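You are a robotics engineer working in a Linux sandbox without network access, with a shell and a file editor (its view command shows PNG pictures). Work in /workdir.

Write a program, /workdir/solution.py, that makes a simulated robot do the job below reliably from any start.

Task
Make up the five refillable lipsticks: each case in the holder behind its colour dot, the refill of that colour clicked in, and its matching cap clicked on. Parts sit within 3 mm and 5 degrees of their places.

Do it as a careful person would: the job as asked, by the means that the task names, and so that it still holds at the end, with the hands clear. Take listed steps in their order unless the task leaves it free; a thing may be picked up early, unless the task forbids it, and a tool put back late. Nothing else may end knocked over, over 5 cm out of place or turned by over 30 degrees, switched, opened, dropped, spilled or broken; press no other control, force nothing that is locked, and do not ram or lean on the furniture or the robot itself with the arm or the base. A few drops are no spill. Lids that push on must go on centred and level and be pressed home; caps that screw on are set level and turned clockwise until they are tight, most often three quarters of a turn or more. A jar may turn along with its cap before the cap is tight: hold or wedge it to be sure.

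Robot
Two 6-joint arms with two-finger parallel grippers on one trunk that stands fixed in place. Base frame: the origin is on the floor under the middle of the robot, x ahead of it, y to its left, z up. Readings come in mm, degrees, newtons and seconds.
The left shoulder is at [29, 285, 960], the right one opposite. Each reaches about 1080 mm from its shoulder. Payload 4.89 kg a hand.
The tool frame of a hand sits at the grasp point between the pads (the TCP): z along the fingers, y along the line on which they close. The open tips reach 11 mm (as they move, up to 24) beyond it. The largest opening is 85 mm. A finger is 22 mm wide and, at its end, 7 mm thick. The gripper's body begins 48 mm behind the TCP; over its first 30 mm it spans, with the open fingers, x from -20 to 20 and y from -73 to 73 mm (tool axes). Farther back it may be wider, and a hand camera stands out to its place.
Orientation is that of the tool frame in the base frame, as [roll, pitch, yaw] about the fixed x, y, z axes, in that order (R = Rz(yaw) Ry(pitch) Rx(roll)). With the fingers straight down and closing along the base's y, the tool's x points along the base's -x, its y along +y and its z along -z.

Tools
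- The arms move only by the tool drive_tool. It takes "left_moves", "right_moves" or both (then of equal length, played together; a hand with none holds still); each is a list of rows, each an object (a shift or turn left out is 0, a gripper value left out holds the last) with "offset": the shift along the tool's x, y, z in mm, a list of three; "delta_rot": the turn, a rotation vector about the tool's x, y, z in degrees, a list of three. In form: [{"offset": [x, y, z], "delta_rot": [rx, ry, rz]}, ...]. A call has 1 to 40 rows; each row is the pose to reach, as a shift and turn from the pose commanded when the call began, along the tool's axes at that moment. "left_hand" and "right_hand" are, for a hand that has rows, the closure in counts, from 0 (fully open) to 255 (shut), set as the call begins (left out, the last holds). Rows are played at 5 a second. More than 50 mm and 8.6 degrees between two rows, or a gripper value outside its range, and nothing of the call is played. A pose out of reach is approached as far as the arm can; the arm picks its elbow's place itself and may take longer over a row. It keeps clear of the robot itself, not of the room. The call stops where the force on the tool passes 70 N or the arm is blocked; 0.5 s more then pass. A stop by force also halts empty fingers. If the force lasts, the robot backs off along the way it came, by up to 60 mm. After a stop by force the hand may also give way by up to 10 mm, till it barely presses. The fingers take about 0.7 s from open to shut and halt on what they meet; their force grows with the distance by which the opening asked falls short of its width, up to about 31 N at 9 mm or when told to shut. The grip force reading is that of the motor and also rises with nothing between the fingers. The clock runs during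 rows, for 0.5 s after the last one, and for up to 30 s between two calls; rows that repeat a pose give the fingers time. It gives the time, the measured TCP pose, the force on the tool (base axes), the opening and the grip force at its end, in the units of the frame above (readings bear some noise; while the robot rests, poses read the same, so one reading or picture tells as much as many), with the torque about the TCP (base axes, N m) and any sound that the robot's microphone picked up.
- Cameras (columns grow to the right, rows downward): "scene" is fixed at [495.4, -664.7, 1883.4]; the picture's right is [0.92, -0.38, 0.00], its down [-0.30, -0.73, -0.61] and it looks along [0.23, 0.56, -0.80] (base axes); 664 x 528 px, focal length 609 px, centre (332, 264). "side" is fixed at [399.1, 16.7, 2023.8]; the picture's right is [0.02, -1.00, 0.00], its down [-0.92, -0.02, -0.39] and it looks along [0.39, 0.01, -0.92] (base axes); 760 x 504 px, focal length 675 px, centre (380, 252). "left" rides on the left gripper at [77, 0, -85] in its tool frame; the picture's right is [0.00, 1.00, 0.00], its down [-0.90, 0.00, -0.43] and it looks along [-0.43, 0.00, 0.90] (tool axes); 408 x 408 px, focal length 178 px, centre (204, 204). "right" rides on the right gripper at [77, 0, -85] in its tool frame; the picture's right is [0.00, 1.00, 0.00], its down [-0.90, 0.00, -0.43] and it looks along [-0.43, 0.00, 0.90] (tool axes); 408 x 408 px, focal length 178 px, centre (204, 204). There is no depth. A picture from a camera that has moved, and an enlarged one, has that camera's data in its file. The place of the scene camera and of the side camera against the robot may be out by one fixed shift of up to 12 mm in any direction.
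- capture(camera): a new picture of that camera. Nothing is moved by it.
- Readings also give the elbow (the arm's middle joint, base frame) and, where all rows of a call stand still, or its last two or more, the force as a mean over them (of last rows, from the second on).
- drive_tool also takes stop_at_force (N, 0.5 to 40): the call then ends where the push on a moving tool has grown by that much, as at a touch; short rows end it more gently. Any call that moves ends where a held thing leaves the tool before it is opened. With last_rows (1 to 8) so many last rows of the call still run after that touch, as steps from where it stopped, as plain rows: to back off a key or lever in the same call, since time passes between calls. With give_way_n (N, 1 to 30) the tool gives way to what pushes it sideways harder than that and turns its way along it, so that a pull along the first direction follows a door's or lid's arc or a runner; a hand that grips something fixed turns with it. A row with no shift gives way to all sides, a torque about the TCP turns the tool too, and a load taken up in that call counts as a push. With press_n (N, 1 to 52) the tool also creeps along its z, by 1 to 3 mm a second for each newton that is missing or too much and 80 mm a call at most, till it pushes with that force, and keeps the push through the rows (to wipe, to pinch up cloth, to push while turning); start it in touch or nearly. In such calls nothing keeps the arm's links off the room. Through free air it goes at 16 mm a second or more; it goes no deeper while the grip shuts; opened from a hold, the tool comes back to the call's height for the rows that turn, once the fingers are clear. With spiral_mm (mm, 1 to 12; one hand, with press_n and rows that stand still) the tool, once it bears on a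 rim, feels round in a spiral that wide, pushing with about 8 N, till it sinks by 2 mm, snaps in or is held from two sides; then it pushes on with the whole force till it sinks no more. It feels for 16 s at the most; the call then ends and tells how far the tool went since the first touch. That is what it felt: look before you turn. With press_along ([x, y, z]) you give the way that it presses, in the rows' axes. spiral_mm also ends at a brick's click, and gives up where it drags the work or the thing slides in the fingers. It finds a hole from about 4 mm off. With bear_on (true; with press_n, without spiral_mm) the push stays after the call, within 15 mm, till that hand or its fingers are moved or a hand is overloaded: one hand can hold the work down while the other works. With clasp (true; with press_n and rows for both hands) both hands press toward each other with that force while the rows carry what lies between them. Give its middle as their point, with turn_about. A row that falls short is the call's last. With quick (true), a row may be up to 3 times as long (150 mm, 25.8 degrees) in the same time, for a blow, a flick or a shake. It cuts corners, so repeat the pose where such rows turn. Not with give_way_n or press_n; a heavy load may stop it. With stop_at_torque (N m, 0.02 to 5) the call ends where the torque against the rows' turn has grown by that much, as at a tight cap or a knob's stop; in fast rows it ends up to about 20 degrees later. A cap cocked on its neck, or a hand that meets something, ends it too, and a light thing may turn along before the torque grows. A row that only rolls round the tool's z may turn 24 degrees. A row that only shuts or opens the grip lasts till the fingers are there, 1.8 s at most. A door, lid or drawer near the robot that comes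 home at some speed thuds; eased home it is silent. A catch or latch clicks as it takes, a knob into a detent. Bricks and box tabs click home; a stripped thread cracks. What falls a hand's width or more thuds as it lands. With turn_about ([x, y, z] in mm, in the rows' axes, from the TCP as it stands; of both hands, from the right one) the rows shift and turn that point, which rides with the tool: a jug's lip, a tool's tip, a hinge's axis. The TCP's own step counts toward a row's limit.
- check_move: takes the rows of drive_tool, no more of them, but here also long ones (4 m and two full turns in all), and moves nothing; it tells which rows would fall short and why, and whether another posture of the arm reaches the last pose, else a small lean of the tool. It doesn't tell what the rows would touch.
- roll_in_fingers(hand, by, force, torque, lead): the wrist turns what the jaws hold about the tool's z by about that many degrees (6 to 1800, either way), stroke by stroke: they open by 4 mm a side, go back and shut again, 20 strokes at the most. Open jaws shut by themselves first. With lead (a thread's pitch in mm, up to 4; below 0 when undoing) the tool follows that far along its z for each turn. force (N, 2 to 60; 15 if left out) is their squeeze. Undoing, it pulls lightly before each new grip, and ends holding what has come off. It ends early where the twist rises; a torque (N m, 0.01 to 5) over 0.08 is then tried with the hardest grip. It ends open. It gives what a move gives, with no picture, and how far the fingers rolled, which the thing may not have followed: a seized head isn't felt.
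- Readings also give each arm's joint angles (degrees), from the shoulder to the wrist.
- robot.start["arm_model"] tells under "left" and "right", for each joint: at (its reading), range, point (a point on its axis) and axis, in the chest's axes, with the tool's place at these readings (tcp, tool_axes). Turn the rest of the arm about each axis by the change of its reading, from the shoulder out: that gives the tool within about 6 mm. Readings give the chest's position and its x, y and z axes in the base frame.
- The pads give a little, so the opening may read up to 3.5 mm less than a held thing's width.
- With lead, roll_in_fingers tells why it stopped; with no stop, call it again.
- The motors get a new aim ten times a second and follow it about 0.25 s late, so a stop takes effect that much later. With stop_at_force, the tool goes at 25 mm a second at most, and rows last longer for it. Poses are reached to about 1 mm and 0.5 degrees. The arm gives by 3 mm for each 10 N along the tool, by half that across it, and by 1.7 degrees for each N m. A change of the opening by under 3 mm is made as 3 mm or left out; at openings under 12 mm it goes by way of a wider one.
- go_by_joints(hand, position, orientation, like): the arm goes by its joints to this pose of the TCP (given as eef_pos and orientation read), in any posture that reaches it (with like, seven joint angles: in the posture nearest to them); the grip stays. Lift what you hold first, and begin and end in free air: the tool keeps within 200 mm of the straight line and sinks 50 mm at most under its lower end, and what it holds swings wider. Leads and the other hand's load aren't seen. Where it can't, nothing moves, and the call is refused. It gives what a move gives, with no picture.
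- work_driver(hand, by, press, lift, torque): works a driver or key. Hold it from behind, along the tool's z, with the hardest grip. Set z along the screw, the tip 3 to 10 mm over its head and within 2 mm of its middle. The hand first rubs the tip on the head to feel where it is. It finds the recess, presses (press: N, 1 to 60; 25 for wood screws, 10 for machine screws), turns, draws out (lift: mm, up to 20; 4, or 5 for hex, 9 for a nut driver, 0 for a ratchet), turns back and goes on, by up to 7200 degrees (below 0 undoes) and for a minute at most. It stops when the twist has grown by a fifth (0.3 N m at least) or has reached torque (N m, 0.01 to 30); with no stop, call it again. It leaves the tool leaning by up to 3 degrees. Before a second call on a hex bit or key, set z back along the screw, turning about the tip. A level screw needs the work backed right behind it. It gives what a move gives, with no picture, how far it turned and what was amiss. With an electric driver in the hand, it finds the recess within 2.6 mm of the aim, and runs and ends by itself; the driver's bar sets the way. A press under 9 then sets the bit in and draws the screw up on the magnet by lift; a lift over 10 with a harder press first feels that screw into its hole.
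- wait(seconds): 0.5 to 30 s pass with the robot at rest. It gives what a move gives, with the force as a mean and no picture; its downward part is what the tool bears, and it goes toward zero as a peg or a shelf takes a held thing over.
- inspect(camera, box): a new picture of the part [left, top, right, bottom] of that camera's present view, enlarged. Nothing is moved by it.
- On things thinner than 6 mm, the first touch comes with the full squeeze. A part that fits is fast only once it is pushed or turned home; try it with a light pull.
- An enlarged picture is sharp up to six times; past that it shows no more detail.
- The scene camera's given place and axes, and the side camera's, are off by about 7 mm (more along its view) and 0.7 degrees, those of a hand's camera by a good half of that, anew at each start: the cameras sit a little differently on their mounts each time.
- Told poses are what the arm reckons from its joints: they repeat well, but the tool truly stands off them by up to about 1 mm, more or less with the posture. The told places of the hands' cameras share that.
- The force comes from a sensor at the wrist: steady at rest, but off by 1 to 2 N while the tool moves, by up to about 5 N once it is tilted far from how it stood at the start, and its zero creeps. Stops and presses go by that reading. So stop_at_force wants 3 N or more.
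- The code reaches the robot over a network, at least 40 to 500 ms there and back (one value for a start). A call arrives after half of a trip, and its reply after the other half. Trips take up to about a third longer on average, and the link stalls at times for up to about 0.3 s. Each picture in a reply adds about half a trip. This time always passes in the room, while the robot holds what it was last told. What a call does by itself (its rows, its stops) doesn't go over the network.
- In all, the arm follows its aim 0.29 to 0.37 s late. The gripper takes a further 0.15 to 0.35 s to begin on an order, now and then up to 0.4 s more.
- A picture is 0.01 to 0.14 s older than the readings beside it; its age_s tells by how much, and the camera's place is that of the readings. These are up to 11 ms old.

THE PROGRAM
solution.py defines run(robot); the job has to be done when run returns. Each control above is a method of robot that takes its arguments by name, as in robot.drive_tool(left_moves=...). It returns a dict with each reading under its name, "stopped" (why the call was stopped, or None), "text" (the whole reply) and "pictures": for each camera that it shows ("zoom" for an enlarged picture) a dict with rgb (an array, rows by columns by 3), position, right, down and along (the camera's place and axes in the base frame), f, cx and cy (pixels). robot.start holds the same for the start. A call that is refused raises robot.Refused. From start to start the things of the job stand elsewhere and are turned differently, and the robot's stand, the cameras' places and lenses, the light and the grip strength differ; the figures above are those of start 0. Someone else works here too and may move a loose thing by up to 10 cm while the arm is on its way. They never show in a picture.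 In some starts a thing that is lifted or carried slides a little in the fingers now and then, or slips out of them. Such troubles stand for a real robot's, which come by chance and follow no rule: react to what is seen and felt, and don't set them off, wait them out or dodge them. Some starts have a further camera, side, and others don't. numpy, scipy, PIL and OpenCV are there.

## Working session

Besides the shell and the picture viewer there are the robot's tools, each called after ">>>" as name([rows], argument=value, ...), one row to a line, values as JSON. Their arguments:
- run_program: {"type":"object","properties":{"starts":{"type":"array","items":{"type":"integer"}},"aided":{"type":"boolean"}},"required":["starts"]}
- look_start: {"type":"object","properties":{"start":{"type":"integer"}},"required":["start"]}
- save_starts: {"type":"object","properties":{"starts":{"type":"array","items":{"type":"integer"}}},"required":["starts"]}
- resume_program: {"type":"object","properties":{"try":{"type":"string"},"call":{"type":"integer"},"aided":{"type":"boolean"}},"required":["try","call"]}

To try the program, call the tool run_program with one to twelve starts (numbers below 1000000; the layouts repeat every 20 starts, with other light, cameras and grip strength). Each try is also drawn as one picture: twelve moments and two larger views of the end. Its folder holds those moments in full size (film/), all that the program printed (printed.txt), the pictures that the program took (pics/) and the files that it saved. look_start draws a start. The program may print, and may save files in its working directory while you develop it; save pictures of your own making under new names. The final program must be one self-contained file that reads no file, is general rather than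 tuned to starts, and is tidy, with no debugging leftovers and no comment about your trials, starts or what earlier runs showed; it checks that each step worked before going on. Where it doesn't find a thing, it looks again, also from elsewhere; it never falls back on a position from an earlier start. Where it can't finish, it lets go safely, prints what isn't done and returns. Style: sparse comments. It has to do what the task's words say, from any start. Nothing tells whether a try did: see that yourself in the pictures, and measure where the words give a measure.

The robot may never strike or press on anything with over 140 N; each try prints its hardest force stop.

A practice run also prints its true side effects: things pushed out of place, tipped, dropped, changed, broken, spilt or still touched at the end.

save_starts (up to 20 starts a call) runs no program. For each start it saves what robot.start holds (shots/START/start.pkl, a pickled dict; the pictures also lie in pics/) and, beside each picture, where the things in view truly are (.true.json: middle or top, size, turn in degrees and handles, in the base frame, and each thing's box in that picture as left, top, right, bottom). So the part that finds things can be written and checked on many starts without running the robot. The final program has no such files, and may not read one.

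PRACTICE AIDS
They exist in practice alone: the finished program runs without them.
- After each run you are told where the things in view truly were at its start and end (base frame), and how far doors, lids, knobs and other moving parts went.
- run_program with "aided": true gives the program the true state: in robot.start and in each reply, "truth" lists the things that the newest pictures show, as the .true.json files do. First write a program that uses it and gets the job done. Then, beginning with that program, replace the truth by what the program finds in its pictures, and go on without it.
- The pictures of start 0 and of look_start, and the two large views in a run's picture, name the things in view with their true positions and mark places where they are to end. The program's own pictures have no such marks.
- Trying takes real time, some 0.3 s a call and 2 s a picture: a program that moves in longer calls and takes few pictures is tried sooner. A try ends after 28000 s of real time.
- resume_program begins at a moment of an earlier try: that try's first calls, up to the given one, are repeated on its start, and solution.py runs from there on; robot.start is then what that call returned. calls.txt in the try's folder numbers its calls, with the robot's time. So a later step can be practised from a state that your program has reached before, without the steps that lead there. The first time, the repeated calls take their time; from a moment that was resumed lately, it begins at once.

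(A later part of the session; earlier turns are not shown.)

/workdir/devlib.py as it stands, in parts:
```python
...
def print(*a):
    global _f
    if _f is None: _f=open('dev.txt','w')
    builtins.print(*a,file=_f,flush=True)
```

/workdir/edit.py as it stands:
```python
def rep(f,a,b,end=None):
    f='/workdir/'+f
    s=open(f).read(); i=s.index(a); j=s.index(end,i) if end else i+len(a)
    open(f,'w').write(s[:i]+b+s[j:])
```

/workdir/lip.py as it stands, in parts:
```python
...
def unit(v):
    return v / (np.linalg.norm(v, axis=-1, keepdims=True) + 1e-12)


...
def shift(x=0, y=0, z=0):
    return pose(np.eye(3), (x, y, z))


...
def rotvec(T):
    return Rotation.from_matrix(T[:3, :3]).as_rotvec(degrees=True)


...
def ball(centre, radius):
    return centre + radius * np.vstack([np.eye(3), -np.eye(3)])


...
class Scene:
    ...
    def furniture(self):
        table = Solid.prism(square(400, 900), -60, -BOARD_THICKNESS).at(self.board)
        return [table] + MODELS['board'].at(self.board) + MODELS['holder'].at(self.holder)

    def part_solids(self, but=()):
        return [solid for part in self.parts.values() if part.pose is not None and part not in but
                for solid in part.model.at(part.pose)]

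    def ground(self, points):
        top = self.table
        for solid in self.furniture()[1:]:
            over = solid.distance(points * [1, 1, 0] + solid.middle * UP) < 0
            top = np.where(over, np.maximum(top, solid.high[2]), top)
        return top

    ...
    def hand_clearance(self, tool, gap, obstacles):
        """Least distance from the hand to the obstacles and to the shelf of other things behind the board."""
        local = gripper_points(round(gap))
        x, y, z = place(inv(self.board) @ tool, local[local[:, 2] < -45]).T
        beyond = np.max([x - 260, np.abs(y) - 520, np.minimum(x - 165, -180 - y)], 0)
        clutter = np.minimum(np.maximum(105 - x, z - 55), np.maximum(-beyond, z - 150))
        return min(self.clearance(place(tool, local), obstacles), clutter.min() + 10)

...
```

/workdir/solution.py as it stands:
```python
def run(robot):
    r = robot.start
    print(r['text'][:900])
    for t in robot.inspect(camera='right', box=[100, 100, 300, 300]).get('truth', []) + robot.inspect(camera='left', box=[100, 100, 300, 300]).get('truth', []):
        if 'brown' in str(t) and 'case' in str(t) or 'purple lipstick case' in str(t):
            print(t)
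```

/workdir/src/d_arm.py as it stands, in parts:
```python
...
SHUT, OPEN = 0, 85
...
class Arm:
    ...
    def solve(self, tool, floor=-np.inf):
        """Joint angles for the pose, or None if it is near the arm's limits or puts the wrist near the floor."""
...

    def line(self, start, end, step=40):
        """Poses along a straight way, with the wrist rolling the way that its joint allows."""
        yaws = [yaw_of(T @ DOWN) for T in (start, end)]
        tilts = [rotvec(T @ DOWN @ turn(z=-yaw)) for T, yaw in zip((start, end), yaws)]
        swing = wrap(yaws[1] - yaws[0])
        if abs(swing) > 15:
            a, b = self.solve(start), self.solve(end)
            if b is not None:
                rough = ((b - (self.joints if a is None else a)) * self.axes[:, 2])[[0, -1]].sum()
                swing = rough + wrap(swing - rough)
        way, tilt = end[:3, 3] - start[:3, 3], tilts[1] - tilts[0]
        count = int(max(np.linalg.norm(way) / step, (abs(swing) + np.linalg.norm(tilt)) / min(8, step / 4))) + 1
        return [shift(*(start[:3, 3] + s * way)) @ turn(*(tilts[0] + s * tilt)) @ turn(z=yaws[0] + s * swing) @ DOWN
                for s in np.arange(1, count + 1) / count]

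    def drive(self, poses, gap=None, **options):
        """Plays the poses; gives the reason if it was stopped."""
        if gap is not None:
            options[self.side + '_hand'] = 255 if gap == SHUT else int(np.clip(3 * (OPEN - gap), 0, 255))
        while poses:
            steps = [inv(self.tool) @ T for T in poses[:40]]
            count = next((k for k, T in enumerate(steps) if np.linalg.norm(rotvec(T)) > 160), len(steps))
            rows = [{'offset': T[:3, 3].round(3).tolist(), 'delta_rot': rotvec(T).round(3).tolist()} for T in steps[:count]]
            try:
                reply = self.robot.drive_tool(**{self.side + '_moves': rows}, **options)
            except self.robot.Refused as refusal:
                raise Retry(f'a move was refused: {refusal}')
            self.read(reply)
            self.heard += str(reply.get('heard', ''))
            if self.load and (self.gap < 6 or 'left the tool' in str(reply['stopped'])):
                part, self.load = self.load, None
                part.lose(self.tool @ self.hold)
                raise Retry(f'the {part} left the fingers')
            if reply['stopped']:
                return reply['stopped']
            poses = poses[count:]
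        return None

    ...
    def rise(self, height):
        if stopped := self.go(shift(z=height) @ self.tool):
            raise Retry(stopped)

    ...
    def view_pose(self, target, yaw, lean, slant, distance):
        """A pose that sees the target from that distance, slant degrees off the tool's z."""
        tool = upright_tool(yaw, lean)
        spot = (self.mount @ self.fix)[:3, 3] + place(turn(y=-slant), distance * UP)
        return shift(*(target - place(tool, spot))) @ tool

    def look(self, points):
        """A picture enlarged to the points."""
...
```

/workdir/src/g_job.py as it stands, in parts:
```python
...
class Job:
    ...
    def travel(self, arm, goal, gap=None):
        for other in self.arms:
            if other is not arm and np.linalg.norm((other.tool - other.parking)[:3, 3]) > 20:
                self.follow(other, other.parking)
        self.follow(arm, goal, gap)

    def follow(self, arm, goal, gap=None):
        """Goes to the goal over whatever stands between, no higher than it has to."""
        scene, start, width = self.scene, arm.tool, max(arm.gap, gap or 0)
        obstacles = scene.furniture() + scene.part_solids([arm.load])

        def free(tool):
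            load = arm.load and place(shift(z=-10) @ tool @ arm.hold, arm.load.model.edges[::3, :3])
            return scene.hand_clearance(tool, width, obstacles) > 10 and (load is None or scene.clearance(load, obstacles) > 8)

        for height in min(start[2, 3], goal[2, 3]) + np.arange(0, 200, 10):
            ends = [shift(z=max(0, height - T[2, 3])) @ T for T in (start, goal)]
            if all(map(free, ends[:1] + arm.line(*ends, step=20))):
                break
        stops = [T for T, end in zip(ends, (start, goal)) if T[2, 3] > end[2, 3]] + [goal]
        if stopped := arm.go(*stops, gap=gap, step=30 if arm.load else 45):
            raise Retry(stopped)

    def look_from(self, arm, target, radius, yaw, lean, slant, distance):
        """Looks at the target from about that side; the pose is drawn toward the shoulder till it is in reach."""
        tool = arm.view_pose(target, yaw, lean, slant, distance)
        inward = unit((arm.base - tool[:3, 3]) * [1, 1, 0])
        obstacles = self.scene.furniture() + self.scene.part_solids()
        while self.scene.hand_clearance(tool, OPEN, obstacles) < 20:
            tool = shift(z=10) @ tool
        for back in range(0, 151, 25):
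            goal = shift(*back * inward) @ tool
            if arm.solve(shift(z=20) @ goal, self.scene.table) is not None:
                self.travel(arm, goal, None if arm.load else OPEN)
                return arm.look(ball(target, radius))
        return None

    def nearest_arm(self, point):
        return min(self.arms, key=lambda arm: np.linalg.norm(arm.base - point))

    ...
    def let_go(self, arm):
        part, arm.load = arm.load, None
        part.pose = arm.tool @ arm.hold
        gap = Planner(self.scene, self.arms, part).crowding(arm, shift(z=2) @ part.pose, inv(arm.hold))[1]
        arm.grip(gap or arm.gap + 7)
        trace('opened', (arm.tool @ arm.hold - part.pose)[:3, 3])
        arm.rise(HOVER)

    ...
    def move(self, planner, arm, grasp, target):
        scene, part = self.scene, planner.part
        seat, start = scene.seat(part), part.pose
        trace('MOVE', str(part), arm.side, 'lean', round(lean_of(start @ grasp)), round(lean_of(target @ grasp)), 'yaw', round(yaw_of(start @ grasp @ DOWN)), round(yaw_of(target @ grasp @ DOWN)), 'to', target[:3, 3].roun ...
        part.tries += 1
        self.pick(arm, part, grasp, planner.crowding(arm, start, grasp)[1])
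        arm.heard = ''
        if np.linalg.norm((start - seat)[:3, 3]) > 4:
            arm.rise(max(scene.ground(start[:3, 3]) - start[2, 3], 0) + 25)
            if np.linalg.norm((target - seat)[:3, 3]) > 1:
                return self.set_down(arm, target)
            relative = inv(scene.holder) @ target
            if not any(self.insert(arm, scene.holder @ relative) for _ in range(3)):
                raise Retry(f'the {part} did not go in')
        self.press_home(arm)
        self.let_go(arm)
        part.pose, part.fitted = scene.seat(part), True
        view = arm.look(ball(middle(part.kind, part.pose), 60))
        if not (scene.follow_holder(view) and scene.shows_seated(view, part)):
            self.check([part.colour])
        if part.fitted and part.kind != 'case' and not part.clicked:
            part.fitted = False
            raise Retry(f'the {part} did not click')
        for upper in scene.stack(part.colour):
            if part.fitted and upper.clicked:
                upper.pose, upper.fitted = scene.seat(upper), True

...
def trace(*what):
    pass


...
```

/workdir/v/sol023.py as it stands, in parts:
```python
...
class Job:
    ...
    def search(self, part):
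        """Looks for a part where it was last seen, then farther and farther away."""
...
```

```bash
cd /workdir; cp v/sol023.py solution.py; cat edit.py mk.sh stub.py lg.sh final.py; grep -n "^def align" -A48 src/c_view.py; cat src/b_kit.py
```

```text
def rep(f,a,b,end=None):
    f='/workdir/'+f
    s=open(f).read(); i=s.index(a); j=s.index(end,i) if end else i+len(a)
    open(f,'w').write(s[:i]+b+s[j:])
#!/bin/bash
# mk.sh LIMIT DROPS [run stock]
cd /workdir; python3 build.py
R=None; [ -n "$3" ] && R="$3"
sed "s/^LIMIT = .*/LIMIT = $1/; s/^DROPS = .*/DROPS = $2/; s/^RESUME = .*/RESUME = $R/" stub.py > solution.py
import sys, pickle, time, traceback
sys.path.insert(0, '/workdir')
import numpy as np
import lip, snap
np.set_printoptions(precision=2, suppress=True, linewidth=200)
LIMIT = 950
DROPS = 0  # per kind
RESUME = None
PLANT = 0

class Rec:
    def __init__(self, robot, first):
        self._r = robot; self.Refused = robot.Refused; self.n = 0; self.t = 0; self.job = None; self.inhand = {}
        self.f = open('rec.pkl', 'wb'); self.log = open('dev.txt', 'w'); self.views = open('inhand.pkl', 'wb')
        self.rng = np.random.default_rng(int(first['pictures']['scene']['rgb'].sum()) + int(time.time())); self.extra = 0
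        self.victims = [f'{c} {k}' for k in lip.KINDS for c in self.rng.permutation(list(lip.PALETTE))[:DROPS]]
        self.truth = {}; self.note(robot.start); self.t0 = robot.start.get('t', 0)
        pickle.dump(('start', {}, first), self.f)
        self.start = {k: v for k, v in first.items() if k != 'truth'}
    def note(self, r):
        held = {f'{a.load.colour} lipstick {a.load.kind}': a for a in (self.job.arms if self.job else []) if a.load}
        self.inhand = {k: v for k, v in self.inhand.items() if k in held}
        for t in r.get('truth') or []:
            old = self.truth.get(t['name'])
            if t['name'] in held and held[t['name']].side + '_eef_pos' in r:
                s = held[t['name']].side
                T = lip.pose(lip.Rotation.from_euler('xyz', r[s + '_orientation'], degrees=True).as_matrix(), r[s + '_eef_pos'])
                p = lip.place(lip.inv(T), t['centre']); tl = abs(t.get('tilt', 0) - lip.tilt_of(T @ held[t['name']].hold))
                q = self.inhand.setdefault(t['name'], (p, tl))
                if np.linalg.norm(p - q[0]) > 2 or abs(tl - q[1]) > 2.5:
                    self.say('      TRUE SLIP', t['name'], (p - q[0]).round(1), 'tilt', t.get('tilt'), 'off', round(tl), t['centre']); self.inhand[t['name']] = p, tl
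            elif old and 'centre' in t and (np.abs(np.subtract(old['centre'], t['centre'])).max() > 2.5 or abs(old.get('tilt',0)-t.get('tilt',0)) > 2.5):
                self.say('      TRUE MOVED', t['name'], np.subtract(t['centre'], old['centre']), t['centre'], t.get('yaw'), t.get('tilt'))
            self.truth[t['name']] = t
    def say(self, *a):
        if a[0] == 'inhand':
            _, arm, v, part = a
            pickle.dump(dict(n=self.n, part=(part.kind, part.colour), hold=arm.hold, cast=arm.cast, gap=arm.gap, side=arm.side, truth=self.truth.get(f'{part.colour} lipstick {part.kind}'),
                             view=dict(raw=v.raw, f=v.f, centre=v.centre, camera=v.camera, told=v.told, tool=v.tool)), self.views); self.views.flush()
            return
        print(f'[{self.n} {self.t:.0f}s]', *[round(float(x), 2) if isinstance(x, (float, np.floating)) else x for x in a], file=self.log, flush=True)
    def drop(self, kw):
        arm = next((a for a in self.job.arms if a.load), None)
        rows = arm and kw.get(arm.side + '_moves')
        if not rows or len(kw) > 1 or np.linalg.norm(rows[-1]['offset'][:2]) < 60 or str(arm.load) not in self.victims: return None
        self.victims.remove(str(arm.load))
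        M = [lip.shift(*q['offset']) @ lip.turn(*q['delta_rot']) for q in rows]
        j = min(int(self.rng.integers(1, len(rows) + 2)), len(rows)); key = arm.side + '_moves'
        self._r.drive_tool(**{key: rows[:j]})
        rest = [lip.inv(M[j - 1]) @ T for T in (M + M[-1:] * 3)[j:j + 3]]
        self._r.drive_tool(**{key: [dict(offset=T[:3, 3].tolist(), delta_rot=lip.rotvec(T).tolist()) for T in rest], arm.side + '_hand': int(3 * (85 - arm.gap - 8))})
        self._r.wait(seconds=1)
        r = dict(self._r.drive_tool(**{key: [dict(offset=[0, 0, 0], delta_rot=[0, 0, 0])], arm.side + '_hand': 255})); r['stopped'] = 'injected drop'
        self.extra += 3; self.say('DROP', str(arm.load), j, len(rows), 'calls', self.n + self.extra)
        return r
    def __getattr__(self, name):
        def call(**kw):
            if self.t0 and self.t - self.t0 > LIMIT or not RESUME and self.t > LIMIT: sys.exit()
            self.n += 1
            r = self.drop(kw) if name == 'drive_tool' and DROPS else None
            r = r or getattr(self._r, name)(**kw)
            pickle.dump((name, kw, {k: v for k, v in r.items() if k != 'pictures' or name != 'drive_tool'}), self.f); self.f.flush()
            self.t = r.get('t', self.t)
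            if r.get('stopped') or r.get('heard'):
                why = str(r.get('stopped') or '')
                self.say('    ', name, 'touch' if 'as much as was asked' in why else why[:150], r.get('heard', ''))
            self.note(r)
            return {k: v for k, v in r.items() if k != 'truth'}
        return call

def run(robot):
    global RESUME
    if RESUME:
        r = robot.wait(seconds=.5); here = [np.array(r[s + '_eef_pos']) for s in lip.HANDS]
        RESUME = min(RESUME, key=lambda c: min(np.linalg.norm(snap.stream(f'/workdir/runs/{c[0]}/stock.pkl')[c[1]]['views'][-1]['tool'][:3, 3] - p) for p in here))
        print(RESUME)
    rec = Rec(robot, pickle.load(open(f'/workdir/runs/{RESUME[0]}/rec.pkl', 'rb'))[2] if RESUME else robot.start)
    stock, out = lip.Scene.take_stock, open('stock.pkl', 'wb')
    def take_stock(self, views, centre, radius):
        rec.say('STOCK', rec.stocks, 'real call', rec.n + rec.extra); rec.stocks += 1
        pickle.dump(dict(n=rec.n, scene=snap.scene_out(self), views=[snap.view_out(v) for v in views], centre=centre, radius=radius, truth=dict(rec.truth), arms=[snap.arm_out(a) for a in rec.job.arms]), out); out.flush()
        return stock(self, views, centre, radius)
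    lip.Scene.take_stock = take_stock; rec.stocks = 0
    lip.trace = lambda *a: rec.say(*a) if a[0] not in ('views', 'dots') else None
    lip.print = lambda *a: (rec.say('PRINT', *a), print(*a))
    init = lip.Job.__init__
    def hook(self, robot):
        init(self, robot); rec.job = self
    lip.Job.__init__ = hook
    if PLANT:
        move, pending, done, rng = lip.Job.move, lip.Job.pending, set(), rec.rng
        sign = lambda: rng.choice([0, 180])
        scen = [lambda: (rng.uniform(-15, 15), rng.uniform(-140, -128), 45, sign()), lambda: (-39, rng.uniform(-80, 80), 45, 90 + sign()), lambda: (39, rng.uniform(-80, 80), 45, 90 + sign()),
                lambda: (rng.uniform(-5, 15), rng.choice([-69, -23, 23, 69]), 62, sign()), lambda: (rng.choice([-104, 104, 150, 160]), rng.uniform(-100, 20), 30, 90 + sign())]
        order = list(rng.permutation(5))
        def planted(self, planner, arm, grasp, target):
            part = planner.part
            if part.kind == 'refill' and part not in done and all(p.fitted or p.tries >= lip.MOST_TRIES for p in done):
                done.add(part); k = order.pop()
                for attempt in range(6):
                    x, y, z, a = scen[k]()
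                    T = self.scene.board @ lip.shift(x, y, z + 4 * attempt) @ lip.turn(z=a) @ lip.turn(y=90) @ lip.shift(z=-32)
                    if step := planner.carry(part.pose, [(T @ lip.turn(z=r), 0) for r in range(0, 360, 15)]):
                        arm, grasp, T = step; rec.say('PLANT', str(part), k, x, y, z, a)
                        self.pick(arm, part, grasp, planner.crowding(arm, part.pose, grasp)[1]); arm.rise(45)
                        self.travel(arm, T @ lip.inv(arm.hold)); arm.load = None; arm.grip(arm.gap + 9); part.lose(T); arm.rise(50)
                        return
            move(self, planner, arm, grasp, target)
        def waiting(self, kind):
            parts = [] if kind == 'cap' else pending(self, kind)
            return [p for p in parts if p in done] or parts
        lip.Job.move, lip.Job.pending = planted, waiting
    t = time.time()
    try:
        if RESUME:
            e = snap.stream(f'/workdir/runs/{RESUME[0]}/stock.pkl')[RESUME[1]]
            job = lip.Job(rec); r = rec.wait(seconds=.5); rec.t0 = r['t']
            for arm, d in zip(job.arms, e['arms']): vars(arm).update(d); arm.read(r)
            job.scene = snap.scene_in(lip, e['scene'])
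            for p in job.scene.parts.values(): p.tries = p.searches = 0
            print(job.assemble())
        else:
            lip.run(rec)
    except SystemExit:
        print('dev limit')
    except Exception:
        rec.say(traceback.format_exc()); print(traceback.format_exc()[-300:])
    rec.say('END real', time.time() - t, 'cpu', time.process_time())
#!/bin/bash
# lg.sh run from to
awk -F'[][ ]' -v a=$2 -v b=$3 '$2>=a && $2<=b' /workdir/runs/$1/dev.txt | sed 's/lipstick //; s/   */ /g' | cut -c1-140
"""lip.py -> solution.py without the trace calls."""
import ast, re, subprocess, sys
subprocess.run([sys.executable, '/workdir/build.py'])
src = open('/workdir/lip.py').read()
lines = src.split('\n'); drop = set()
for node in ast.walk(ast.parse(src)):
    if isinstance(node, ast.Expr) and isinstance(node.value, ast.Call) and getattr(node.value.func, 'id', '') == 'trace':
        drop |= set(range(node.lineno - 1, node.end_lineno))
    if isinstance(node, ast.FunctionDef) and node.name == 'trace':
        drop |= set(range(node.lineno - 1, node.end_lineno + 2))
out = '\n'.join(l for k, l in enumerate(lines) if k not in drop and not l.rstrip().endswith('# dev'))
assert 'trace' not in out
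compile(out, 'solution.py', 'exec')
open('/workdir/solution.py', 'w').write(out)
tree = ast.parse(out)
names = [n.id for n in ast.walk(tree) if isinstance(n, ast.Name) and isinstance(n.ctx, ast.Load)] + [n.attr for n in ast.walk(tree) if isinstance(n, ast.Attribute) and isinstance(n.ctx, ast.Load)]
for n in ast.walk(tree):
    if isinstance(n, (ast.FunctionDef, ast.ClassDef)) and n.name not in names and not n.name.startswith('__') and n.name != 'run': print('unused def', n.name)
    if isinstance(n, ast.FunctionDef):
        loads = {m.id for m in ast.walk(n) if isinstance(m, ast.Name) and isinstance(m.ctx, ast.Load)}
        for m in ast.walk(n):
            if isinstance(m, ast.Name) and isinstance(m.ctx, ast.Store) and m.id not in loads and m.id != '_': print('unused local', n.name, m.id)
            if isinstance(m, ast.arg) and m.arg not in loads and m.arg not in ('self', 'cls'): print('unused arg', n.name, m.arg)
    if isinstance(n, (ast.Name, ast.Attribute)) and isinstance(n.ctx, ast.Store) and (getattr(n, 'id', None) or n.attr) not in names + ['_']: print('unused', getattr(n, 'id', None) or n.attr)
print(len(out.split('\n')), 'lines; longest', max(map(len, out.split('\n'))))
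148:def align(views, model, T, freedom, axes=np.eye(3)):
149-    """Fits the model's edges; freedom is the spread allowed for shifts and turns along the axes.
150-
151-    Gives the pose and, for each visible bit of edge, how well the pictures bear it out."""
152-    pivot = place(T, np.mean([solid.middle for solid in model.solids], 0))
153-    freedom, start, motion, support = np.array(freedom, float), T, np.zeros(6), np.zeros(1)
154-    for span in (3, 1.5, 1):
155-        evidence = [e for e in (edge_evidence(view, model, T, span) for view in views) if e]
156-        if not evidence:
157-            break
158-        rows = [np.c_[across @ axes, np.radians(np.cross(points - pivot, across) @ axes)] * freedom
159-                for points, across, *_ in evidence]
160-        before = motion
161-        for spread in np.geomspace(span / 2, span / 5, 6):
162-            normal, target, shares = np.eye(6), np.zeros(6), []
163-            for J, (_, _, found, strength, step) in zip(rows, evidence):
164-                sigma = max(spread, 1.2 * step)
165-                weight = strength * np.exp(-.5 * ((found - (J @ (motion - before))[:, None]) / sigma) ** 2)
166-                shares.append(weight.max(1))
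167-                weight = weight / (weight.sum(1, keepdims=True) + .3) / (2 * sigma) ** 2
168-                normal += J.T @ (J * weight.sum(1, keepdims=True))
169-                target += J.T @ (weight * (found + (J @ before)[:, None])).sum(1)
170-            motion = np.linalg.solve(normal, target)
171-        move, spin = (motion * freedom).reshape(2, 3) @ axes.T
172-        T = shift(*(pivot + move)) @ turn(*spin) @ shift(*-pivot) @ start
173-        support = np.concatenate(shares)
174-    return T, support
175-
176-
177-class Sweep:
178-    """Edges and colour from all the views, gathered on level planes, to try a pose at every spot of an area."""
179-
180-    STEP, RIM = 2, 18
181-    DIRECTIONS = np.vstack([np.c_[circle(1, sides=16)[:8], np.zeros(8)], UP])
182-
183-    def __init__(self, views, centre, radius):
184-        self.count = int(2 * radius / self.STEP)
185-        axis = (np.arange(self.count + 2 * self.RIM) - self.RIM) * self.STEP - radius
186-        self.spots = np.dstack(np.meshgrid(axis + centre[0], axis + centre[1], 0, indexing='ij')).astype(np.float32)
187-        self.layers, self.maps = {}, {}
188-        for view in views:
189-            lines = view.lines(self.DIRECTIONS, 1.5 * view.f / np.linalg.norm(view.eye - centre))
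190-            self.maps[view] = np.dstack([lines - .25, view.maps[COLOUR] - .25]).astype(np.float32)
191-
192-    def layer(self, level):
193-        if level not in self.layers:
194-            total = 0
195-            for view, maps in self.maps.items():
196-                pixels, depth = view.project(self.spots + UP * 3 * level)


# The kit

COLOUR, PLAIN, WOOD, GREY, DARK = range(5)
HALF = 11.4
LENGTH = {'case': 34, 'refill': 65, 'cap': 51}
WIDTH = {'case': 23, 'refill': 16, 'cap': 23}
HOLDER_HEIGHT, RACK_HEIGHT, BOARD_THICKNESS = 27, 18, 9
SEAT = {'case': -15, 'refill': -2.6, 'cap': 19.2}  # height of a fitted part's foot over the holder's top
POCKET_X, DOT_X, POCKET_Y = 6, -18.3, (92, 46, 0, -46, -92)
BOARD_OUTLINE, HOLDER_OUTLINE, RACK_OUTLINE = square(95, 400), square(29.8, 117.7), square(45, 115, y=-265)


def make_models():
    body, bore = square(HALF), circle(8.2)
    case = Model(4.5).prism(body, 0, 30.5, COLOUR).prism(body, 30.5, 34)
    case.loop(body, 0, -UP, True).loop(body, 30.5, None, True).loop(body, 34, UP, True).loop(bore, 34, UP)
    case.patch(body, 0, -UP, COLOUR).patch(body, 34, UP, PLAIN, [bore])

    cap = Model(4.5).prism(body, 0, 42).prism(body, 42, 51, COLOUR)
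    cap.loop(body, 0, -UP, True).loop(body, 42, None, True).loop(body, 51, UP, True).patch(body, 51, UP, COLOUR)

    sleeve, bullet = circle(8), circle(6.1)
    refill = Model(4.5).prism(sleeve, 0, 35.8, COLOUR).prism(sleeve, 35.8, 44.8).prism(bullet, 45.5, 57, COLOUR)
    refill.loop(sleeve, .3, -UP, True).loop(sleeve, 35.8, None, True).loop(sleeve, 44.8, None, True)
    refill.loop(bullet, 45.5, None, True).patch(sleeve, 0, -UP, COLOUR).patch(bullet, 59, UP, COLOUR)
    refill.solids.append(Solid.prism(circle(5.5), 57, 64))
    tip = Model(3).loop(bullet, 0, unit(np.array([-.5, 0, 1])), True).edges
    tip[:, [2, 5]] = .5 * tip[:, [0, 3]] + [59.1, 0]
    refill.edges = np.vstack([refill.edges, tip])

    holder = Model(4).prism(HOLDER_OUTLINE, -HOLDER_HEIGHT, 0)
    holder.edges = holder.edges[:0]
    holder.loop(HOLDER_OUTLINE, 0, UP)
    for y in POCKET_Y:
        dot = circle(7.5, DOT_X, y)
        holder.loop(dot, 0, UP).loop(square(12.1, x=POCKET_X, y=y), 0, UP)
        holder.patch(dot, 0, UP, COLOUR).patch(circle(11.5, DOT_X, y), 0, UP, GREY, [circle(8.5, DOT_X, y)])

    board = Model(16).prism(BOARD_OUTLINE, -BOARD_THICKNESS, 0).prism(RACK_OUTLINE, 0, RACK_HEIGHT)
    board.edges = board.edges[:0]
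    board.loop(BOARD_OUTLINE, 0, UP).loop(RACK_OUTLINE, RACK_HEIGHT, UP)
    board.patch(BOARD_OUTLINE, 0, UP, WOOD, [HOLDER_OUTLINE, RACK_OUTLINE])
    board.patch(HOLDER_OUTLINE, HOLDER_HEIGHT, UP, GREY).patch(RACK_OUTLINE, RACK_HEIGHT, UP, DARK)
    board.patch(square(125, 430), -BOARD_THICKNESS, UP, GREY, [BOARD_OUTLINE])
    return {'case': case, 'cap': cap, 'refill': refill, 'holder': holder, 'board': board}


MODELS = make_models()
```

```bash
cd /workdir; cp -r src v/src023; python3 - <<'E'
from edit import rep
rep('src/d_arm.py','''    def line(self, start''','''    def within_reach(self, tool, floor=-np.inf):
        """The pose, drawn toward the shoulder as far as it takes to reach it, or None."""
        inward = unit((self.base - tool[:3, 3]) * [1, 1, 0])
        poses = (shift(*back * inward) @ tool for back in range(0, 151, 10))
        return next((T for T in poses if self.solve(T, floor) is not None), None)

    def line(self, start''')
rep('src/d_arm.py','''"""Plays the poses; gives the reason if it was stopped."""''','''"""Plays the poses; gives the reason if it did not get to the last."""''')
rep('src/d_arm.py','''            poses = poses[count:]
''','''            rest = inv(self.tool) @ poses[count - 1]
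            trace('rest', np.linalg.norm(rest[:3, 3]), np.linalg.norm(rotvec(rest)), len(rows), list(options), [k + ': ' + str(v) for k, v in reply.items() if 'reach' in k or 'short' in str(v)[:200] and k != 'text'])
            if 'press_n' not in options and (np.linalg.norm(rest[:3, 3]) > 6 or np.linalg.norm(rotvec(rest)) > 4):
                return f'the {self.side} arm fell short'
            poses = poses[count:]
''')
rep('src/g_job.py','''        for height in min(start''','''        def raised(tool, height):
            lifted = shift(z=max(0, height - tool[2, 3])) @ tool
            drawn = arm.within_reach(lifted) if height > tool[2, 3] else None
            return lifted if drawn is None else drawn

        for height in min(start''')
rep('src/g_job.py','''ends = [shift(z=max(0, height - T[2, 3])) @ T for T in (start, goal)]''','''ends = [raised(T, height) for T in (start, goal)]''')
rep('src/g_job.py','''        """Looks at the target from about that side; the pose''','''        """Looks at the target from about that side; gives None if that is out of reach."""
        tool = arm.view_pose(target, yaw, lean, slant, distance)
        obstacles = self.scene.furniture() + self.scene.part_solids()
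        while self.scene.hand_clearance(tool, OPEN, obstacles) < 20:
            tool = shift(z=10) @ tool
        if (goal := arm.within_reach(tool, self.scene.table)) is None:
            return None
        self.travel(arm, goal, None if arm.load else OPEN)
        return arm.look(ball(target, radius))

''','    def nearest_arm')
rep('src/g_job.py','''arm.rise(max(scene.ground(start[:3, 3]) - start[2, 3], 0) + 25)''','''arm.rise(HOVER)''')
E
grep -n "def look_from" -A13 src/g_job.py; ./mk.sh 2000 0; grep -n "^LIMIT\|^DROPS\|^PLANT" solution.py; ls runs/*/inhand.pkl | wc -l; grep -l "inhand" t*.py
```

```text
44:    def look_from(self, arm, target, radius, yaw, lean, slant, distance):
45-        """Looks at the target from about that side; gives None if that is out of reach."""
46-        tool = arm.view_pose(target, yaw, lean, slant, distance)
47-        obstacles = self.scene.furniture() + self.scene.part_solids()
48-        while self.scene.hand_clearance(tool, OPEN, obstacles) < 20:
49-            tool = shift(z=10) @ tool
50-        if (goal := arm.within_reach(tool, self.scene.table)) is None:
51-            return None
52-        self.travel(arm, goal, None if arm.load else OPEN)
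53-        return arm.look(ball(target, radius))
54-
55-    def nearest_arm(self, point):
56-        return min(self.arms, key=lambda arm: np.linalg.norm(arm.base - point))
57-
6:LIMIT = 2000
7:DROPS = 0
9:PLANT = 0
41
t11.py
t3.py
```

>>> run_program(starts=[1003,1008], aided=true)

```text
start 1003: the program ran to its end; ended at 2000 s after 1049 calls; force stops 0; side effects: none; picture: runs/026_start1003/film.png
truly, at the start (base frame, mm): red lipstick case middle [767.0, 207.0, 786.0], turned -102.0 degrees; pink lipstick case middle [764.0, 86.0, 786.0], turned 6.0 degrees; orange lipstick case middle [767.0, 315.0, 786.0], turned -88.0 degrees; purple lipstick case middle [753.0, 168.0, 786.0], turned 86.0 degrees; brown lipstick case middle [767.0, 261.0, 786.0], turned -74.0 degrees; red lipstick refill middle [785.0, -373.0, 801.0], turned -90.0 degrees; pink lipstick refill middle [829.0, -229.0, 801.0], turned -90.0 degrees; orange lipstick refill middle [829.0, -421.0, 801.0], turned -90.0 degrees; purple lipstick refill middle [829.0, -325.0, 801.0], turned -90.0 degrees; brown lipstick refill middle [785.0, -277.0, 801.0], turned -90.0 degrees; red lipstick cap middle [847.0, 99.0, 794.0], turned -80.0 degrees; pink lipstick cap middle [847.0, 261.0, 794.0], turned -86.0 degrees; orange lipstick cap middle [847.0, 153.0, 794.0], turned -92.0 degrees; purple lipstick cap middle [833.0, 320.0, 780.0], turned 150.0 degrees; brown lipstick cap middle [847.0, 207.0, 794.0], turned -104.0 degrees; lipstick kit board middle [807.0, -60.0, 773.0], turned -90.0 degrees
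truly, at the end (base frame, mm): red lipstick case middle [819.0, 31.0, 805.0], turned 180.0 degrees; pink lipstick case middle [817.0, -14.0, 798.0], turned 0.0 degrees; orange lipstick case middle [819.0, -60.0, 806.0], turned -90.0 degrees; purple lipstick case middle [816.0, -107.0, 798.0], turned 89.0 degrees; brown lipstick case middle [818.0, -152.0, 805.0], turned -90.0 degrees; red lipstick refill middle [845.0, 31.0, 814.0], turned -90.0 degrees; pink lipstick refill middle [817.0, -14.0, 826.0], turned -179.0 degrees; orange lipstick refill middle [846.0, -60.0, 813.0], turned -90.0 degrees; purple lipstick refill middle [816.0, -107.0, 826.0], turned -90.0 degrees; brown lipstick refill middle [844.0, -152.0, 814.0], turned -90.0 degrees; red lipstick cap middle [848.0, 99.0, 794.0], turned -80.0 degrees; pink lipstick cap middle [848.0, 261.0, 794.0], turned -86.0 degrees; orange lipstick cap middle [848.0, 153.0, 794.0], turned -92.0 degrees; purple lipstick cap middle [834.0, 320.0, 780.0], turned 49.0 degrees; brown lipstick cap middle [848.0, 207.0, 794.0], turned -104.0 degrees; clear plastic bag middle [606.0, 652.0, 773.0]
Trouble: the right arm fell short
Trouble: the left arm fell short
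Trouble: the left arm fell short
Trouble: the left arm fell short
Trouble: the red refill is no longer where it was
Trouble: the right arm fell short
Trouble: the right arm fell short
Trouble: the right arm fell short
Trouble: the right arm fell short
Trouble: the right arm fell short
Trouble: the pink refill is no longer where it was
Trouble: the red refill is no longer where it was
Trouble: the right arm fell short
Trouble: the right arm fell short
Trouble: the right arm fell short
The pink case is not in its seat.
Trouble: the right arm fell short
Trouble: the right arm fell short
Trouble: the right arm fell short
Trouble: the orange refill is no longer where it was
The orange case is not in its seat.
Trouble: the right arm fell short
Trouble: the right arm fell short
Trouble: the right arm fell short
Trouble: the right arm fell short
Trouble: the right arm fell short
Trouble: the right arm fell short
Trouble: the right arm fell short
Trouble: the right arm fell short
Trouble: the right arm fell short
Trouble: the right arm fell short
Trouble: the right arm fell short
Trouble: the right arm fell short
Trouble: the right arm fell short
Trouble: the right arm fell short
Trouble: the brown refill is no longer where it was
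The brown case is not in its seat.
Trouble: no way was found to take the remaining parts
Trouble: no way was found to take the remaining parts
Trouble: no way was found to take the remaining parts
Trouble: no way was found to take the remaining parts
dev limit

start 1008: the program ran to its end; ended at 2001 s after 1042 calls; force stops 0; side effects: lip refill brown is still touched; picture: runs/026_start1008/film.png
truly, at the start (base frame, mm): red lipstick case middle [717.0, 207.0, 786.0], turned -102.0 degrees; pink lipstick case middle [717.0, 99.0, 786.0], turned -95.0 degrees; orange lipstick case middle [717.0, 315.0, 786.0], turned -88.0 degrees; purple lipstick case middle [717.0, 153.0, 786.0], turned -81.0 degrees; brown lipstick case middle [717.0, 261.0, 786.0], turned -74.0 degrees; red lipstick refill middle [735.0, -373.0, 801.0], turned -90.0 degrees; pink lipstick refill middle [779.0, -229.0, 801.0], turned -90.0 degrees; orange lipstick refill middle [779.0, -421.0, 801.0], turned -90.0 degrees; purple lipstick refill middle [779.0, -325.0, 801.0], turned -90.0 degrees; brown lipstick refill middle [735.0, -277.0, 801.0], turned -90.0 degrees; red lipstick cap middle [797.0, 99.0, 794.0], turned -80.0 degrees; pink lipstick cap middle [797.0, 261.0, 794.0], turned -86.0 degrees; orange lipstick cap middle [797.0, 153.0, 794.0], turned -92.0 degrees; purple lipstick cap middle [797.0, 315.0, 794.0], turned -98.0 degrees; brown lipstick cap middle [777.0, 221.0, 780.0], turned -169.0 degrees; side hook middle [924.0, 175.0, 815.0], turned 108.0 degrees
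truly, at the end (base frame, mm): red lipstick case middle [720.0, 46.0, 798.0], turned -167.0 degrees; pink lipstick case middle [730.0, 1.0, 798.0], turned -77.0 degrees; orange lipstick case middle [740.0, -44.0, 798.0], turned 103.0 degrees; purple lipstick case middle [750.0, -88.0, 798.0], turned 13.0 degrees; brown lipstick case middle [761.0, -133.0, 798.0], turned -77.0 degrees; red lipstick refill middle [720.0, 46.0, 826.0], turned -167.0 degrees; pink lipstick refill middle [730.0, 1.0, 826.0], turned -77.0 degrees; orange lipstick refill middle [740.0, -44.0, 826.0], turned 103.0 degrees; purple lipstick refill middle [750.0, -88.0, 826.0], turned 13.0 degrees; brown lipstick refill middle [761.0, -133.0, 825.0], turned -76.0 degrees; red lipstick cap middle [800.0, 99.0, 794.0], turned -80.0 degrees; pink lipstick cap middle [800.0, 261.0, 794.0], turned -86.0 degrees; orange lipstick cap middle [800.0, 153.0, 794.0], turned -92.0 degrees; purple lipstick cap middle [800.0, 315.0, 794.0], turned -98.0 degrees; brown lipstick cap middle [780.0, 221.0, 780.0], turned -146.0 degrees; lipstick kit board middle [760.0, -60.0, 773.0], turned -90.0 degrees
Trouble: the right arm fell short
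Trouble: the left arm fell short
Trouble: the left arm fell short
Trouble: the left arm fell short
Trouble: the left arm fell short
Trouble: the left arm fell short
Trouble: the left arm fell short
Trouble: the red refill is no longer where it was
Trouble: the right arm fell short
Trouble: the right arm fell short
Trouble: the right arm fell short
Trouble: the right arm fell short
Trouble: the right arm fell short
Trouble: the right arm fell short
Trouble: the right arm fell short
Trouble: the right arm fell short
Trouble: the right arm fell short
Trouble: the right arm fell short
Trouble: the right arm fell short
Trouble: the right arm fell short
The red case is not in its seat.
Trouble: the right arm fell short
Trouble: the right arm fell short
The orange case is not in its seat.
Trouble: the right arm fell short
Trouble: the right arm fell short
Trouble: the right arm fell short
Trouble: the right arm fell short
Trouble: the right arm fell short
Trouble: the right arm fell short
Trouble: the purple refill is no longer where it was
Trouble: the purple refill is no longer where it was
The purple case is not in its seat.
Trouble: the right arm fell short
Trouble: the right arm fell short
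Trouble: the right arm fell short
Trouble: the right arm fell short
Trouble: the right arm fell short
Trouble: the right arm fell short
Trouble: the right arm fell short
Trouble: the right arm fell short
Trouble: the right arm fell short
Trouble: no way was found to take the remaining parts
Trouble: the left arm fell short
Trouble: the left arm fell short
Trouble: the left arm fell short
Trouble: the left arm fell short
Trouble: the left arm fell short
Trouble: the left arm fell short
Trouble: the left arm fell short
Trouble: the left arm fell short
dev limit
```

```bash
cd /workdir; cp v/sol023.py solution.py; python3 - <<'E'
import re,collections,numpy as np
for r in ('026_start1003','026_start1008'):
    L=[l for l in open(f'runs/{r}/dev.txt') if '] rest ' in l]
    print(r,len(L),'flagged by robot',sum(not l.strip().endswith('[]') for l in L))
    g=collections.defaultdict(list)
    for l in L:
        p=l.split(); o=re.search(r"\d+ (\[.*?\]) \[",l).group(1).replace('left','').replace('right','')
        g[o,min(int(p[5]),6)].append((float(p[3]),float(p[4])))
    for k in sorted(g): 
        a=np.array(g[k]); print(k,len(a),np.percentile(a[:,0],[50,90,100]).round(1),np.percentile(a[:,1],[50,100]).round(1))
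E
grep -n -B4 "fell short" runs/026_start1003/dev.txt | head -60 | cut -c1-220
```

```text
026_start1003 703 flagged by robot 0
("['_hand']", 1) 74 [0.2 0.6 1. ] [0.  0.6]
("['_hand']", 3) 35 [0.7 1.2 1.6] [0.3 0.5]
("['_hand']", 4) 2 [0.6 0.6 0.6] [0.2 0.4]
("['_hand']", 5) 24 [0.7 1.1 1.8] [0.2 0.4]
("['_hand']", 6) 250 [0.8 1.4 4. ] [0.3 0.6]
("['press_n', 'press_along']", 3) 6 [0.2 0.2 0.2] [0.1 0.1]
("['press_n', 'press_along']", 5) 77 [0.3 1.5 2.5] [0.1 0.5]
("['stop_at_force']", 6) 43 [0.6 1.2 2.6] [0.2 0.8]
('[]', 2) 60 [0.6 0.9 1.1] [0.3 0.7]
('[]', 3) 82 [ 1.  14.  14.8] [0.  0.9]
('[]', 4) 1 [0.2 0.2 0.2] [0.4 0.4]
('[]', 6) 49 [1.1 2.2 3.3] [0.3 0.8]
026_start1008 778 flagged by robot 0
("['_hand']", 1) 111 [0.2 0.5 1.2] [0.1 0.6]
("['_hand']", 3) 49 [0.7 1.1 1.4] [0.3 0.5]
("['_hand']", 4) 1 [0.8 0.8 0.8] [0.2 0.2]
("['_hand']", 5) 2 [0.4 0.4 0.4] [0.3 0.4]
("['_hand']", 6) 162 [0.8 1.4 3. ] [0.3 0.6]
("['press_n', 'press_along']", 3) 8 [0.1 0.2 0.2] [0.1 0.1]
("['press_n', 'press_along']", 5) 121 [ 0.2  1.4 14.7] [0.1 0.5]
("['stop_at_force']", 6) 61 [0.5 1.  2.2] [0.2 0.5]
('[]', 2) 84 [ 0.6  0.9 17.8] [0.3 1.6]
('[]', 3) 122 [ 0.8 13.4 14.1] [0.  0.7]
('[]', 6) 57 [ 1.4  2.3 11.6] [0.3 2.3]
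182-[131 271s] pressed 18 snap [ 0.7  0.3 -1.8]
183-[132 273s] rest 0.64 0.1 1 ['right_hand'] []
184-[132 273s] opened [-0.2  0.1 -0.6]
185-[133 275s] rest 9.5 0.0 3 [] []
186:[133 275s] PRINT Trouble: the right arm fell short
--
210-[147 300s] pressed 24  [ 0.  -0.1 -0.1]
211-[148 302s] rest 0.42 0.1 1 ['left_hand'] []
212-[148 302s] opened [-0.1  0.1  0.4]
213-[149 304s] rest 13.61 0.54 3 [] []
214:[149 304s] PRINT Trouble: the left arm fell short
--
239-[164 334s] pressed 24  [ 0.  -0.1 -0.2]
240-[165 336s] rest 0.41 0.0 1 ['left_hand'] []
241-[165 336s] opened [ 0.  -0.1  0.4]
242-[166 337s] rest 14.32 0.45 3 [] []
243:[166 337s] PRINT Trouble: the left arm fell short
--
285-[187 376s]       TRUE MOVED red lipstick refill [ 27.   1. -25.] [843.0, 31.0, 814.0] -90.0 72
286-[187 376s] rest 0.6 0.14 1 ['left_hand'] []
287-[187 376s] opened [ 0.07 -0.11  0.6 ]
288-[188 378s] rest 14.62 0.51 3 [] []
289:[188 378s] PRINT Trouble: the left arm fell short
--
385-[280 573s] pressed 18 snap [ 0.1  0.5 -1.5]
386-[281 575s] rest 0.64 0.0 1 ['right_hand'] []
387-[281 575s] opened [ 0.2  0.1 -0.6]
388-[282 576s] rest 9.02 0.0 3 [] []
389:[282 576s] PRINT Trouble: the right arm fell short
--
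418-[299 604s] pressed 24  [ 0.3  0.2 -0.2]
419-[300 607s] rest 0.41 0.1 1 ['right_hand'] []
420-[300 607s] opened [-0.08 -0.1   0.4 ]
421-[301 608s] rest 13.95 0.0 3 [] []
422:[301 608s] PRINT Trouble: the right arm fell short
--
451-[318 636s] pressed 24  [ 0.2  0.1 -0.1]
452-[319 638s] rest 0.52 0.0 1 ['right_hand'] []
453-[319 638s] opened [-0.1 -0.1  0.5]
454-[320 639s] rest 14.21 0.57 3 [] []
455:[320 639s] PRINT Trouble: the right arm fell short
--
484-[337 668s] pressed 24  [ 0.1  0.  -0.1]
485-[338 670s] rest 0.4 0.1 1 ['right_hand'] []
486-[338 670s] opened [ 0.02 -0.1   0.4 ]
487-[339 672s] rest 13.6 0.71 3 [] []
488:[339 672s] PRINT Trouble: the right arm fell short
--
531-[362 709s]       TRUE MOVED pink lipstick refill [ 30.   0. -26.] [844.0, -14.0, 813.0] -90.0 75
532-[362 709s] rest 0.62 0.0 1 ['right_hand'] []
533-[362 709s] opened [-0.1  0.1  0.6]
534-[363 710s] rest 14.8 0.42 3 [] []
535:[363 710s] PRINT Trouble: the right arm fell short
--
692-[522 1046s] pressed 18 snap [ 0.5  0.7 -1.5]
693-[523 1048s] rest 0.73 0.1 1 ['right_hand'] []
694-[523 1048s] opened [-0.2  -0.21 -0.7 ]
695-[524 1050s] rest 9.12 0.0 3 [] []
696:[524 1050s] PRINT Trouble: the right arm fell short
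--
```

```bash
cd /workdir; ./lg.sh 026_start1003 121 200 | grep -v "rest [0-3]\.\|holder\|found\|STOCK"; grep -n "rest 1[1-9]\.[0-9]* [0-9.]* [256] " -B6 runs/026_start1008/dev.txt | cut -c1-170
```

```text
[122 250s] refind red refill 48.32 [ 0.1 -0.08 -0.1 ] [ 0.03 -0.03 1.85]
[125 258s] gripped red refill 15.8 [ 1.03 -0.49 -0.56]
[128 264s] track red refill 10.99 10.99 [-0.04 -0.96 -0.37] 0.12
[130 270s] drive_tool touch 
[130 270s] lowered refill 0.83 [-0.08 -0.36]
[131 271s] drive_tool snap
[131 271s] pressed 18 snap [ 0.7 0.3 -1.8]
[132 273s] opened [-0.2 0.1 -0.6]
[133 275s] rest 9.5 0.0 3 [] []
[133 275s] PRINT Trouble: the right arm fell short
[138 279s] refind red case 32.31 [-0.16 -0.4 0.19] [0.03 0.15 2.1 ]
[138 279s] refind pink case 43.57 [ 0.65 0.12 -0.08] [-0.6 0.35 1.88]
[138 279s] refind orange case 47.53 [ 0.55 0.09 -0.32] [0.03 0.3 0.23]
[138 279s] refind purple case 44.29 [ 0.68 0.27 -0.32] [ 0.14 0.17 -0.89]
[138 279s] refind brown case 39.08 [-0.05 0.78 0.07] [-0.31 0.37 -1.32]
[138 279s] MOVE red refill left lean 0 0 yaw -16 -16 to [814. 32. 793.] 0
[141 287s] refind red refill 37.52 [ 0.28 0.26 -0.03] [0. 0.01 0.14]
[144 295s] gripped red refill 15.8 [0.45 0.29 1.04]
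[145 296s] pressed 18 [ 0.1 -1. -0.9]
[146 298s] pressed 20 [-0.1 0. 0. ]
[147 300s] pressed 24 [ 0. -0.1 -0.1]
[148 302s] opened [-0.1 0.1 0.4]
[149 304s] rest 13.61 0.54 3 [] []
[149 304s] PRINT Trouble: the left arm fell short
[155 313s] refind red case 36.96 [-0.13 -0.47 0.17] [0.17 0.33 2.5 ]
[155 313s] refind pink case 44.92 [ 0.29 0.23 -0.08] [-0.37 -0.01 1.26]
[155 313s] refind orange case 48.52 [-0.11 0.1 -0.35] [-0.04 -0.09 0.22]
[155 313s] refind purple case 48.98 [-0.06 0.59 -0.02] [ 0.28 0.33 -0.57]
[155 313s] refind brown case 38.37 [-0.1 0.62 -0.14] [-0.32 0.7 -1.6 ]
[155 313s] MOVE red refill left lean 1 0 yaw -15 -15 to [815. 31. 793.] 0
[158 320s] refind red refill 33.82 [ 0.46 0.32 -0.02] [ 0.05 0. -3.04]
[161 328s] gripped red refill 15.5 [-0.43 -0.31 0.16]
[162 330s] pressed 18 [ 0.3 -0.4 -0.5]
[163 332s] pressed 20 [0.2 0. 0. ]
[164 334s] pressed 24 [ 0. -0.1 -0.2]
[165 336s] opened [ 0. -0.1 0.4]
[166 337s] rest 14.32 0.45 3 [] []
[166 337s] PRINT Trouble: the left arm fell short
[172 347s] refind red case 36.9 [ 0.46 -0.47 -0.02] [0.25 0.11 2.11]
[172 347s] refind pink case 43.72 [ 1.24 0.43 -0.28] [-0.4 0.22 0.91]
[172 347s] refind orange case 49.27 [ 0.41 0.04 -0.33] [-0.17 0.24 0.6 ]
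[172 347s] refind purple case 44.56 [0.1 0.48 0. ] [ 0.23 0.43 -1.1 ]
[172 347s] refind brown case 38.58 [ 0.1 0.62 -0.08] [-0.38 0.31 -1.96]
[172 347s] MOVE red refill left lean 1 0 yaw -15 -15 to [815. 31. 793.] 0
[175 354s] refind red refill 33.82 [0.18 0.66 0.05] [ 0.05 0.03 -4. ]
[178 362s] gripped red refill 15.5 [ 0. -0.57 0.6 ]
[179 364s] TRUE MOVED red case [-1. 0. 55.] [814.0, 32.0, 853.0] 180.0 1
[180 365s] TRUE MOVED red case [-2. 1. -8.] [812.0, 33.0, 845.0] 180.0 1
[181 365s] track red refill 21.09 21.09 [ 0.01 0.68 -2.4 ] -0.03
[182 366s] TRUE MOVED red case [ 1. -2. -19.] [813.0, 31.0, 826.0] 180.0 1
[183 369s] drive_tool touch 
[183 369s] TRUE MOVED red case [ -1. 1. -13.] [812.0, 32.0, 813.0] 180.0 1
[183 369s] lowered refill 14.24 [ 0.36 -0.04]
[184 371s] TRUE MOVED red case [ 1. -1. -1.] [813.0, 31.0, 812.0] 180.0 4
[184 371s] pressed 18 [ 1.1 -0.8 -0.9]
[185 372s] TRUE SLIP red refill [-0.8 0.4 -0.3] tilt 4 off 3 [815.0, 31.0, 839.0]
[185 372s] pressed 20 [ 0.1 0. -0.3]
[186 374s] TRUE MOVED red case [ 0. 0. -1.] [813.0, 31.0, 811.0] 179.0 7
[186 374s] TRUE SLIP red refill [ 0.4 -1.1 -0.9] tilt 7 off 6 [816.0, 30.0, 839.0]
[186 374s] pressed 24 [ 1.6 0. -0.9]
[187 376s] TRUE MOVED red case [ 4. 0. -6.] [817.0, 31.0, 805.0] 179.0 72
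[187 376s] TRUE MOVED red refill [ 27. 1. -25.] [843.0, 31.0, 814.0] -90.0 72
[187 376s] opened [ 0.07 -0.11 0.6 ]
[188 378s] rest 14.62 0.51 3 [] []
[188 378s] PRINT Trouble: the left arm fell short
[193 386s] refind red case -1.02 [-1.92 -0.78 0.02] [-0.3 -0.08 1.13]
[193 386s] refind pink case 43.59 [ 1.34 0.35 -0.28] [-0.33 0.54 0.87]
[193 386s] refind orange case 47.32 [-0.66 0.09 -0.14] [-0.03 0.07 0.49]
[193 386s] refind purple case 44.5 [-0.13 0.33 -0.11] [ 0.07 0.34 -1.3 ]
[193 386s] refind brown case 35.49 [-0.16 0.77 -0.13] [-0.35 0.42 -1.79]
[195 389s] refind red case -28.67 [ 3.17 -0.13 -0.02] [0.09 0.1 0.36]
[197 392s] refind red case 18.46 [ 2.9 0.84 -0.06] [1.16 0.1 1.77]
[197 392s] MOVE red refill left lean 1 0 yaw -15 -15 to [815. 31. 793.] 0
[200 399s] refind red refill 6.11 [ 0.29 4.88 -0.04] [-0.01 -0. 1.63]
[200 399s] PRINT Trouble: the red refill is no longer where it was
598-[368 708s]       TRUE MOVED pink lipstick case [  1.   1. -18.] [763.0, -13.0, 827.0] -90.0 1
599-[368 708s] rest 0.31 0.2 2 [] []
600-[369 710s]      drive_tool touch 
601-[369 710s]       TRUE MOVED pink lipstick case [  1.   0. -16.] [764.0, -13.0, 811.0] -90.0 1
602-[369 710s] lowered refill 12.02 [ 1.41 -0.35]
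603-[370 712s]       TRUE MOVED pink lipstick case [  0.   0. -13.] [764.0, -13.0, 798.0] -90.0 0
604:[370 712s] rest 13.31 0.32 5 ['press_n', 'press_along'] []
--
1213-[724 1340s]       TRUE MOVED brown lipstick case [  2.   1. -19.] [766.0, -150.0, 826.0] -90.0 2
1214-[724 1340s] rest 0.71 0.32 2 [] []
1215-[725 1342s]      drive_tool touch 
1216-[725 1342s]       TRUE MOVED brown lipstick case [  0.   0. -14.] [766.0, -150.0, 812.0] -90.0 2
1217-[725 1342s] lowered refill 14.29 [ 0.75 -0.09]
1218-[726 1344s]       TRUE MOVED brown lipstick case [  1.   0. -14.] [767.0, -150.0, 798.0] -90.0 1
1219:[726 1344s] rest 14.71 0.5 5 ['press_n', 'press_along'] []
--
1357-[799 1496s] gripped red case 23.2 [0.06 0.34 0.33]
1358-[800 1498s]       TRUE MOVED red lipstick refill [-1.  0. 55.] [745.0, 53.0, 870.0] -78.0 69
1359-[800 1498s] rest 0.75 0.0 3 [] []
1360-[801 1501s]       TRUE MOVED red lipstick refill [-51. -23. -29.] [694.0, 30.0, 841.0] -91.0 2
1361-[801 1501s] rest 4.26 0.4 14 [] []
1362-[802 1501s] track red case 12.94 14.99 [-1.17 -0.32  0.02] -2.36
1363:[803 1503s] rest 17.79 1.61 2 [] []
--
1731-[1023 1964s]       TRUE MOVED pink lipstick case [  0.   1. -19.] [728.0, 2.0, 827.0] -77.0 1
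1732-[1023 1964s] rest 0.88 0.29 2 [] []
1733-[1024 1967s]      drive_tool touch 
1734-[1024 1967s]       TRUE MOVED pink lipstick case [  1.   0. -15.] [729.0, 2.0, 812.0] -77.0 1
1735-[1024 1967s] lowered refill 12.39 [0.53 0.35]
1736-[1025 1969s]       TRUE MOVED pink lipstick case [  0.  -1. -14.] [729.0, 1.0, 798.0] -77.0 0
1737:[1025 1969s] rest 14.1 0.1 5 ['press_n', 'press_along'] []
```

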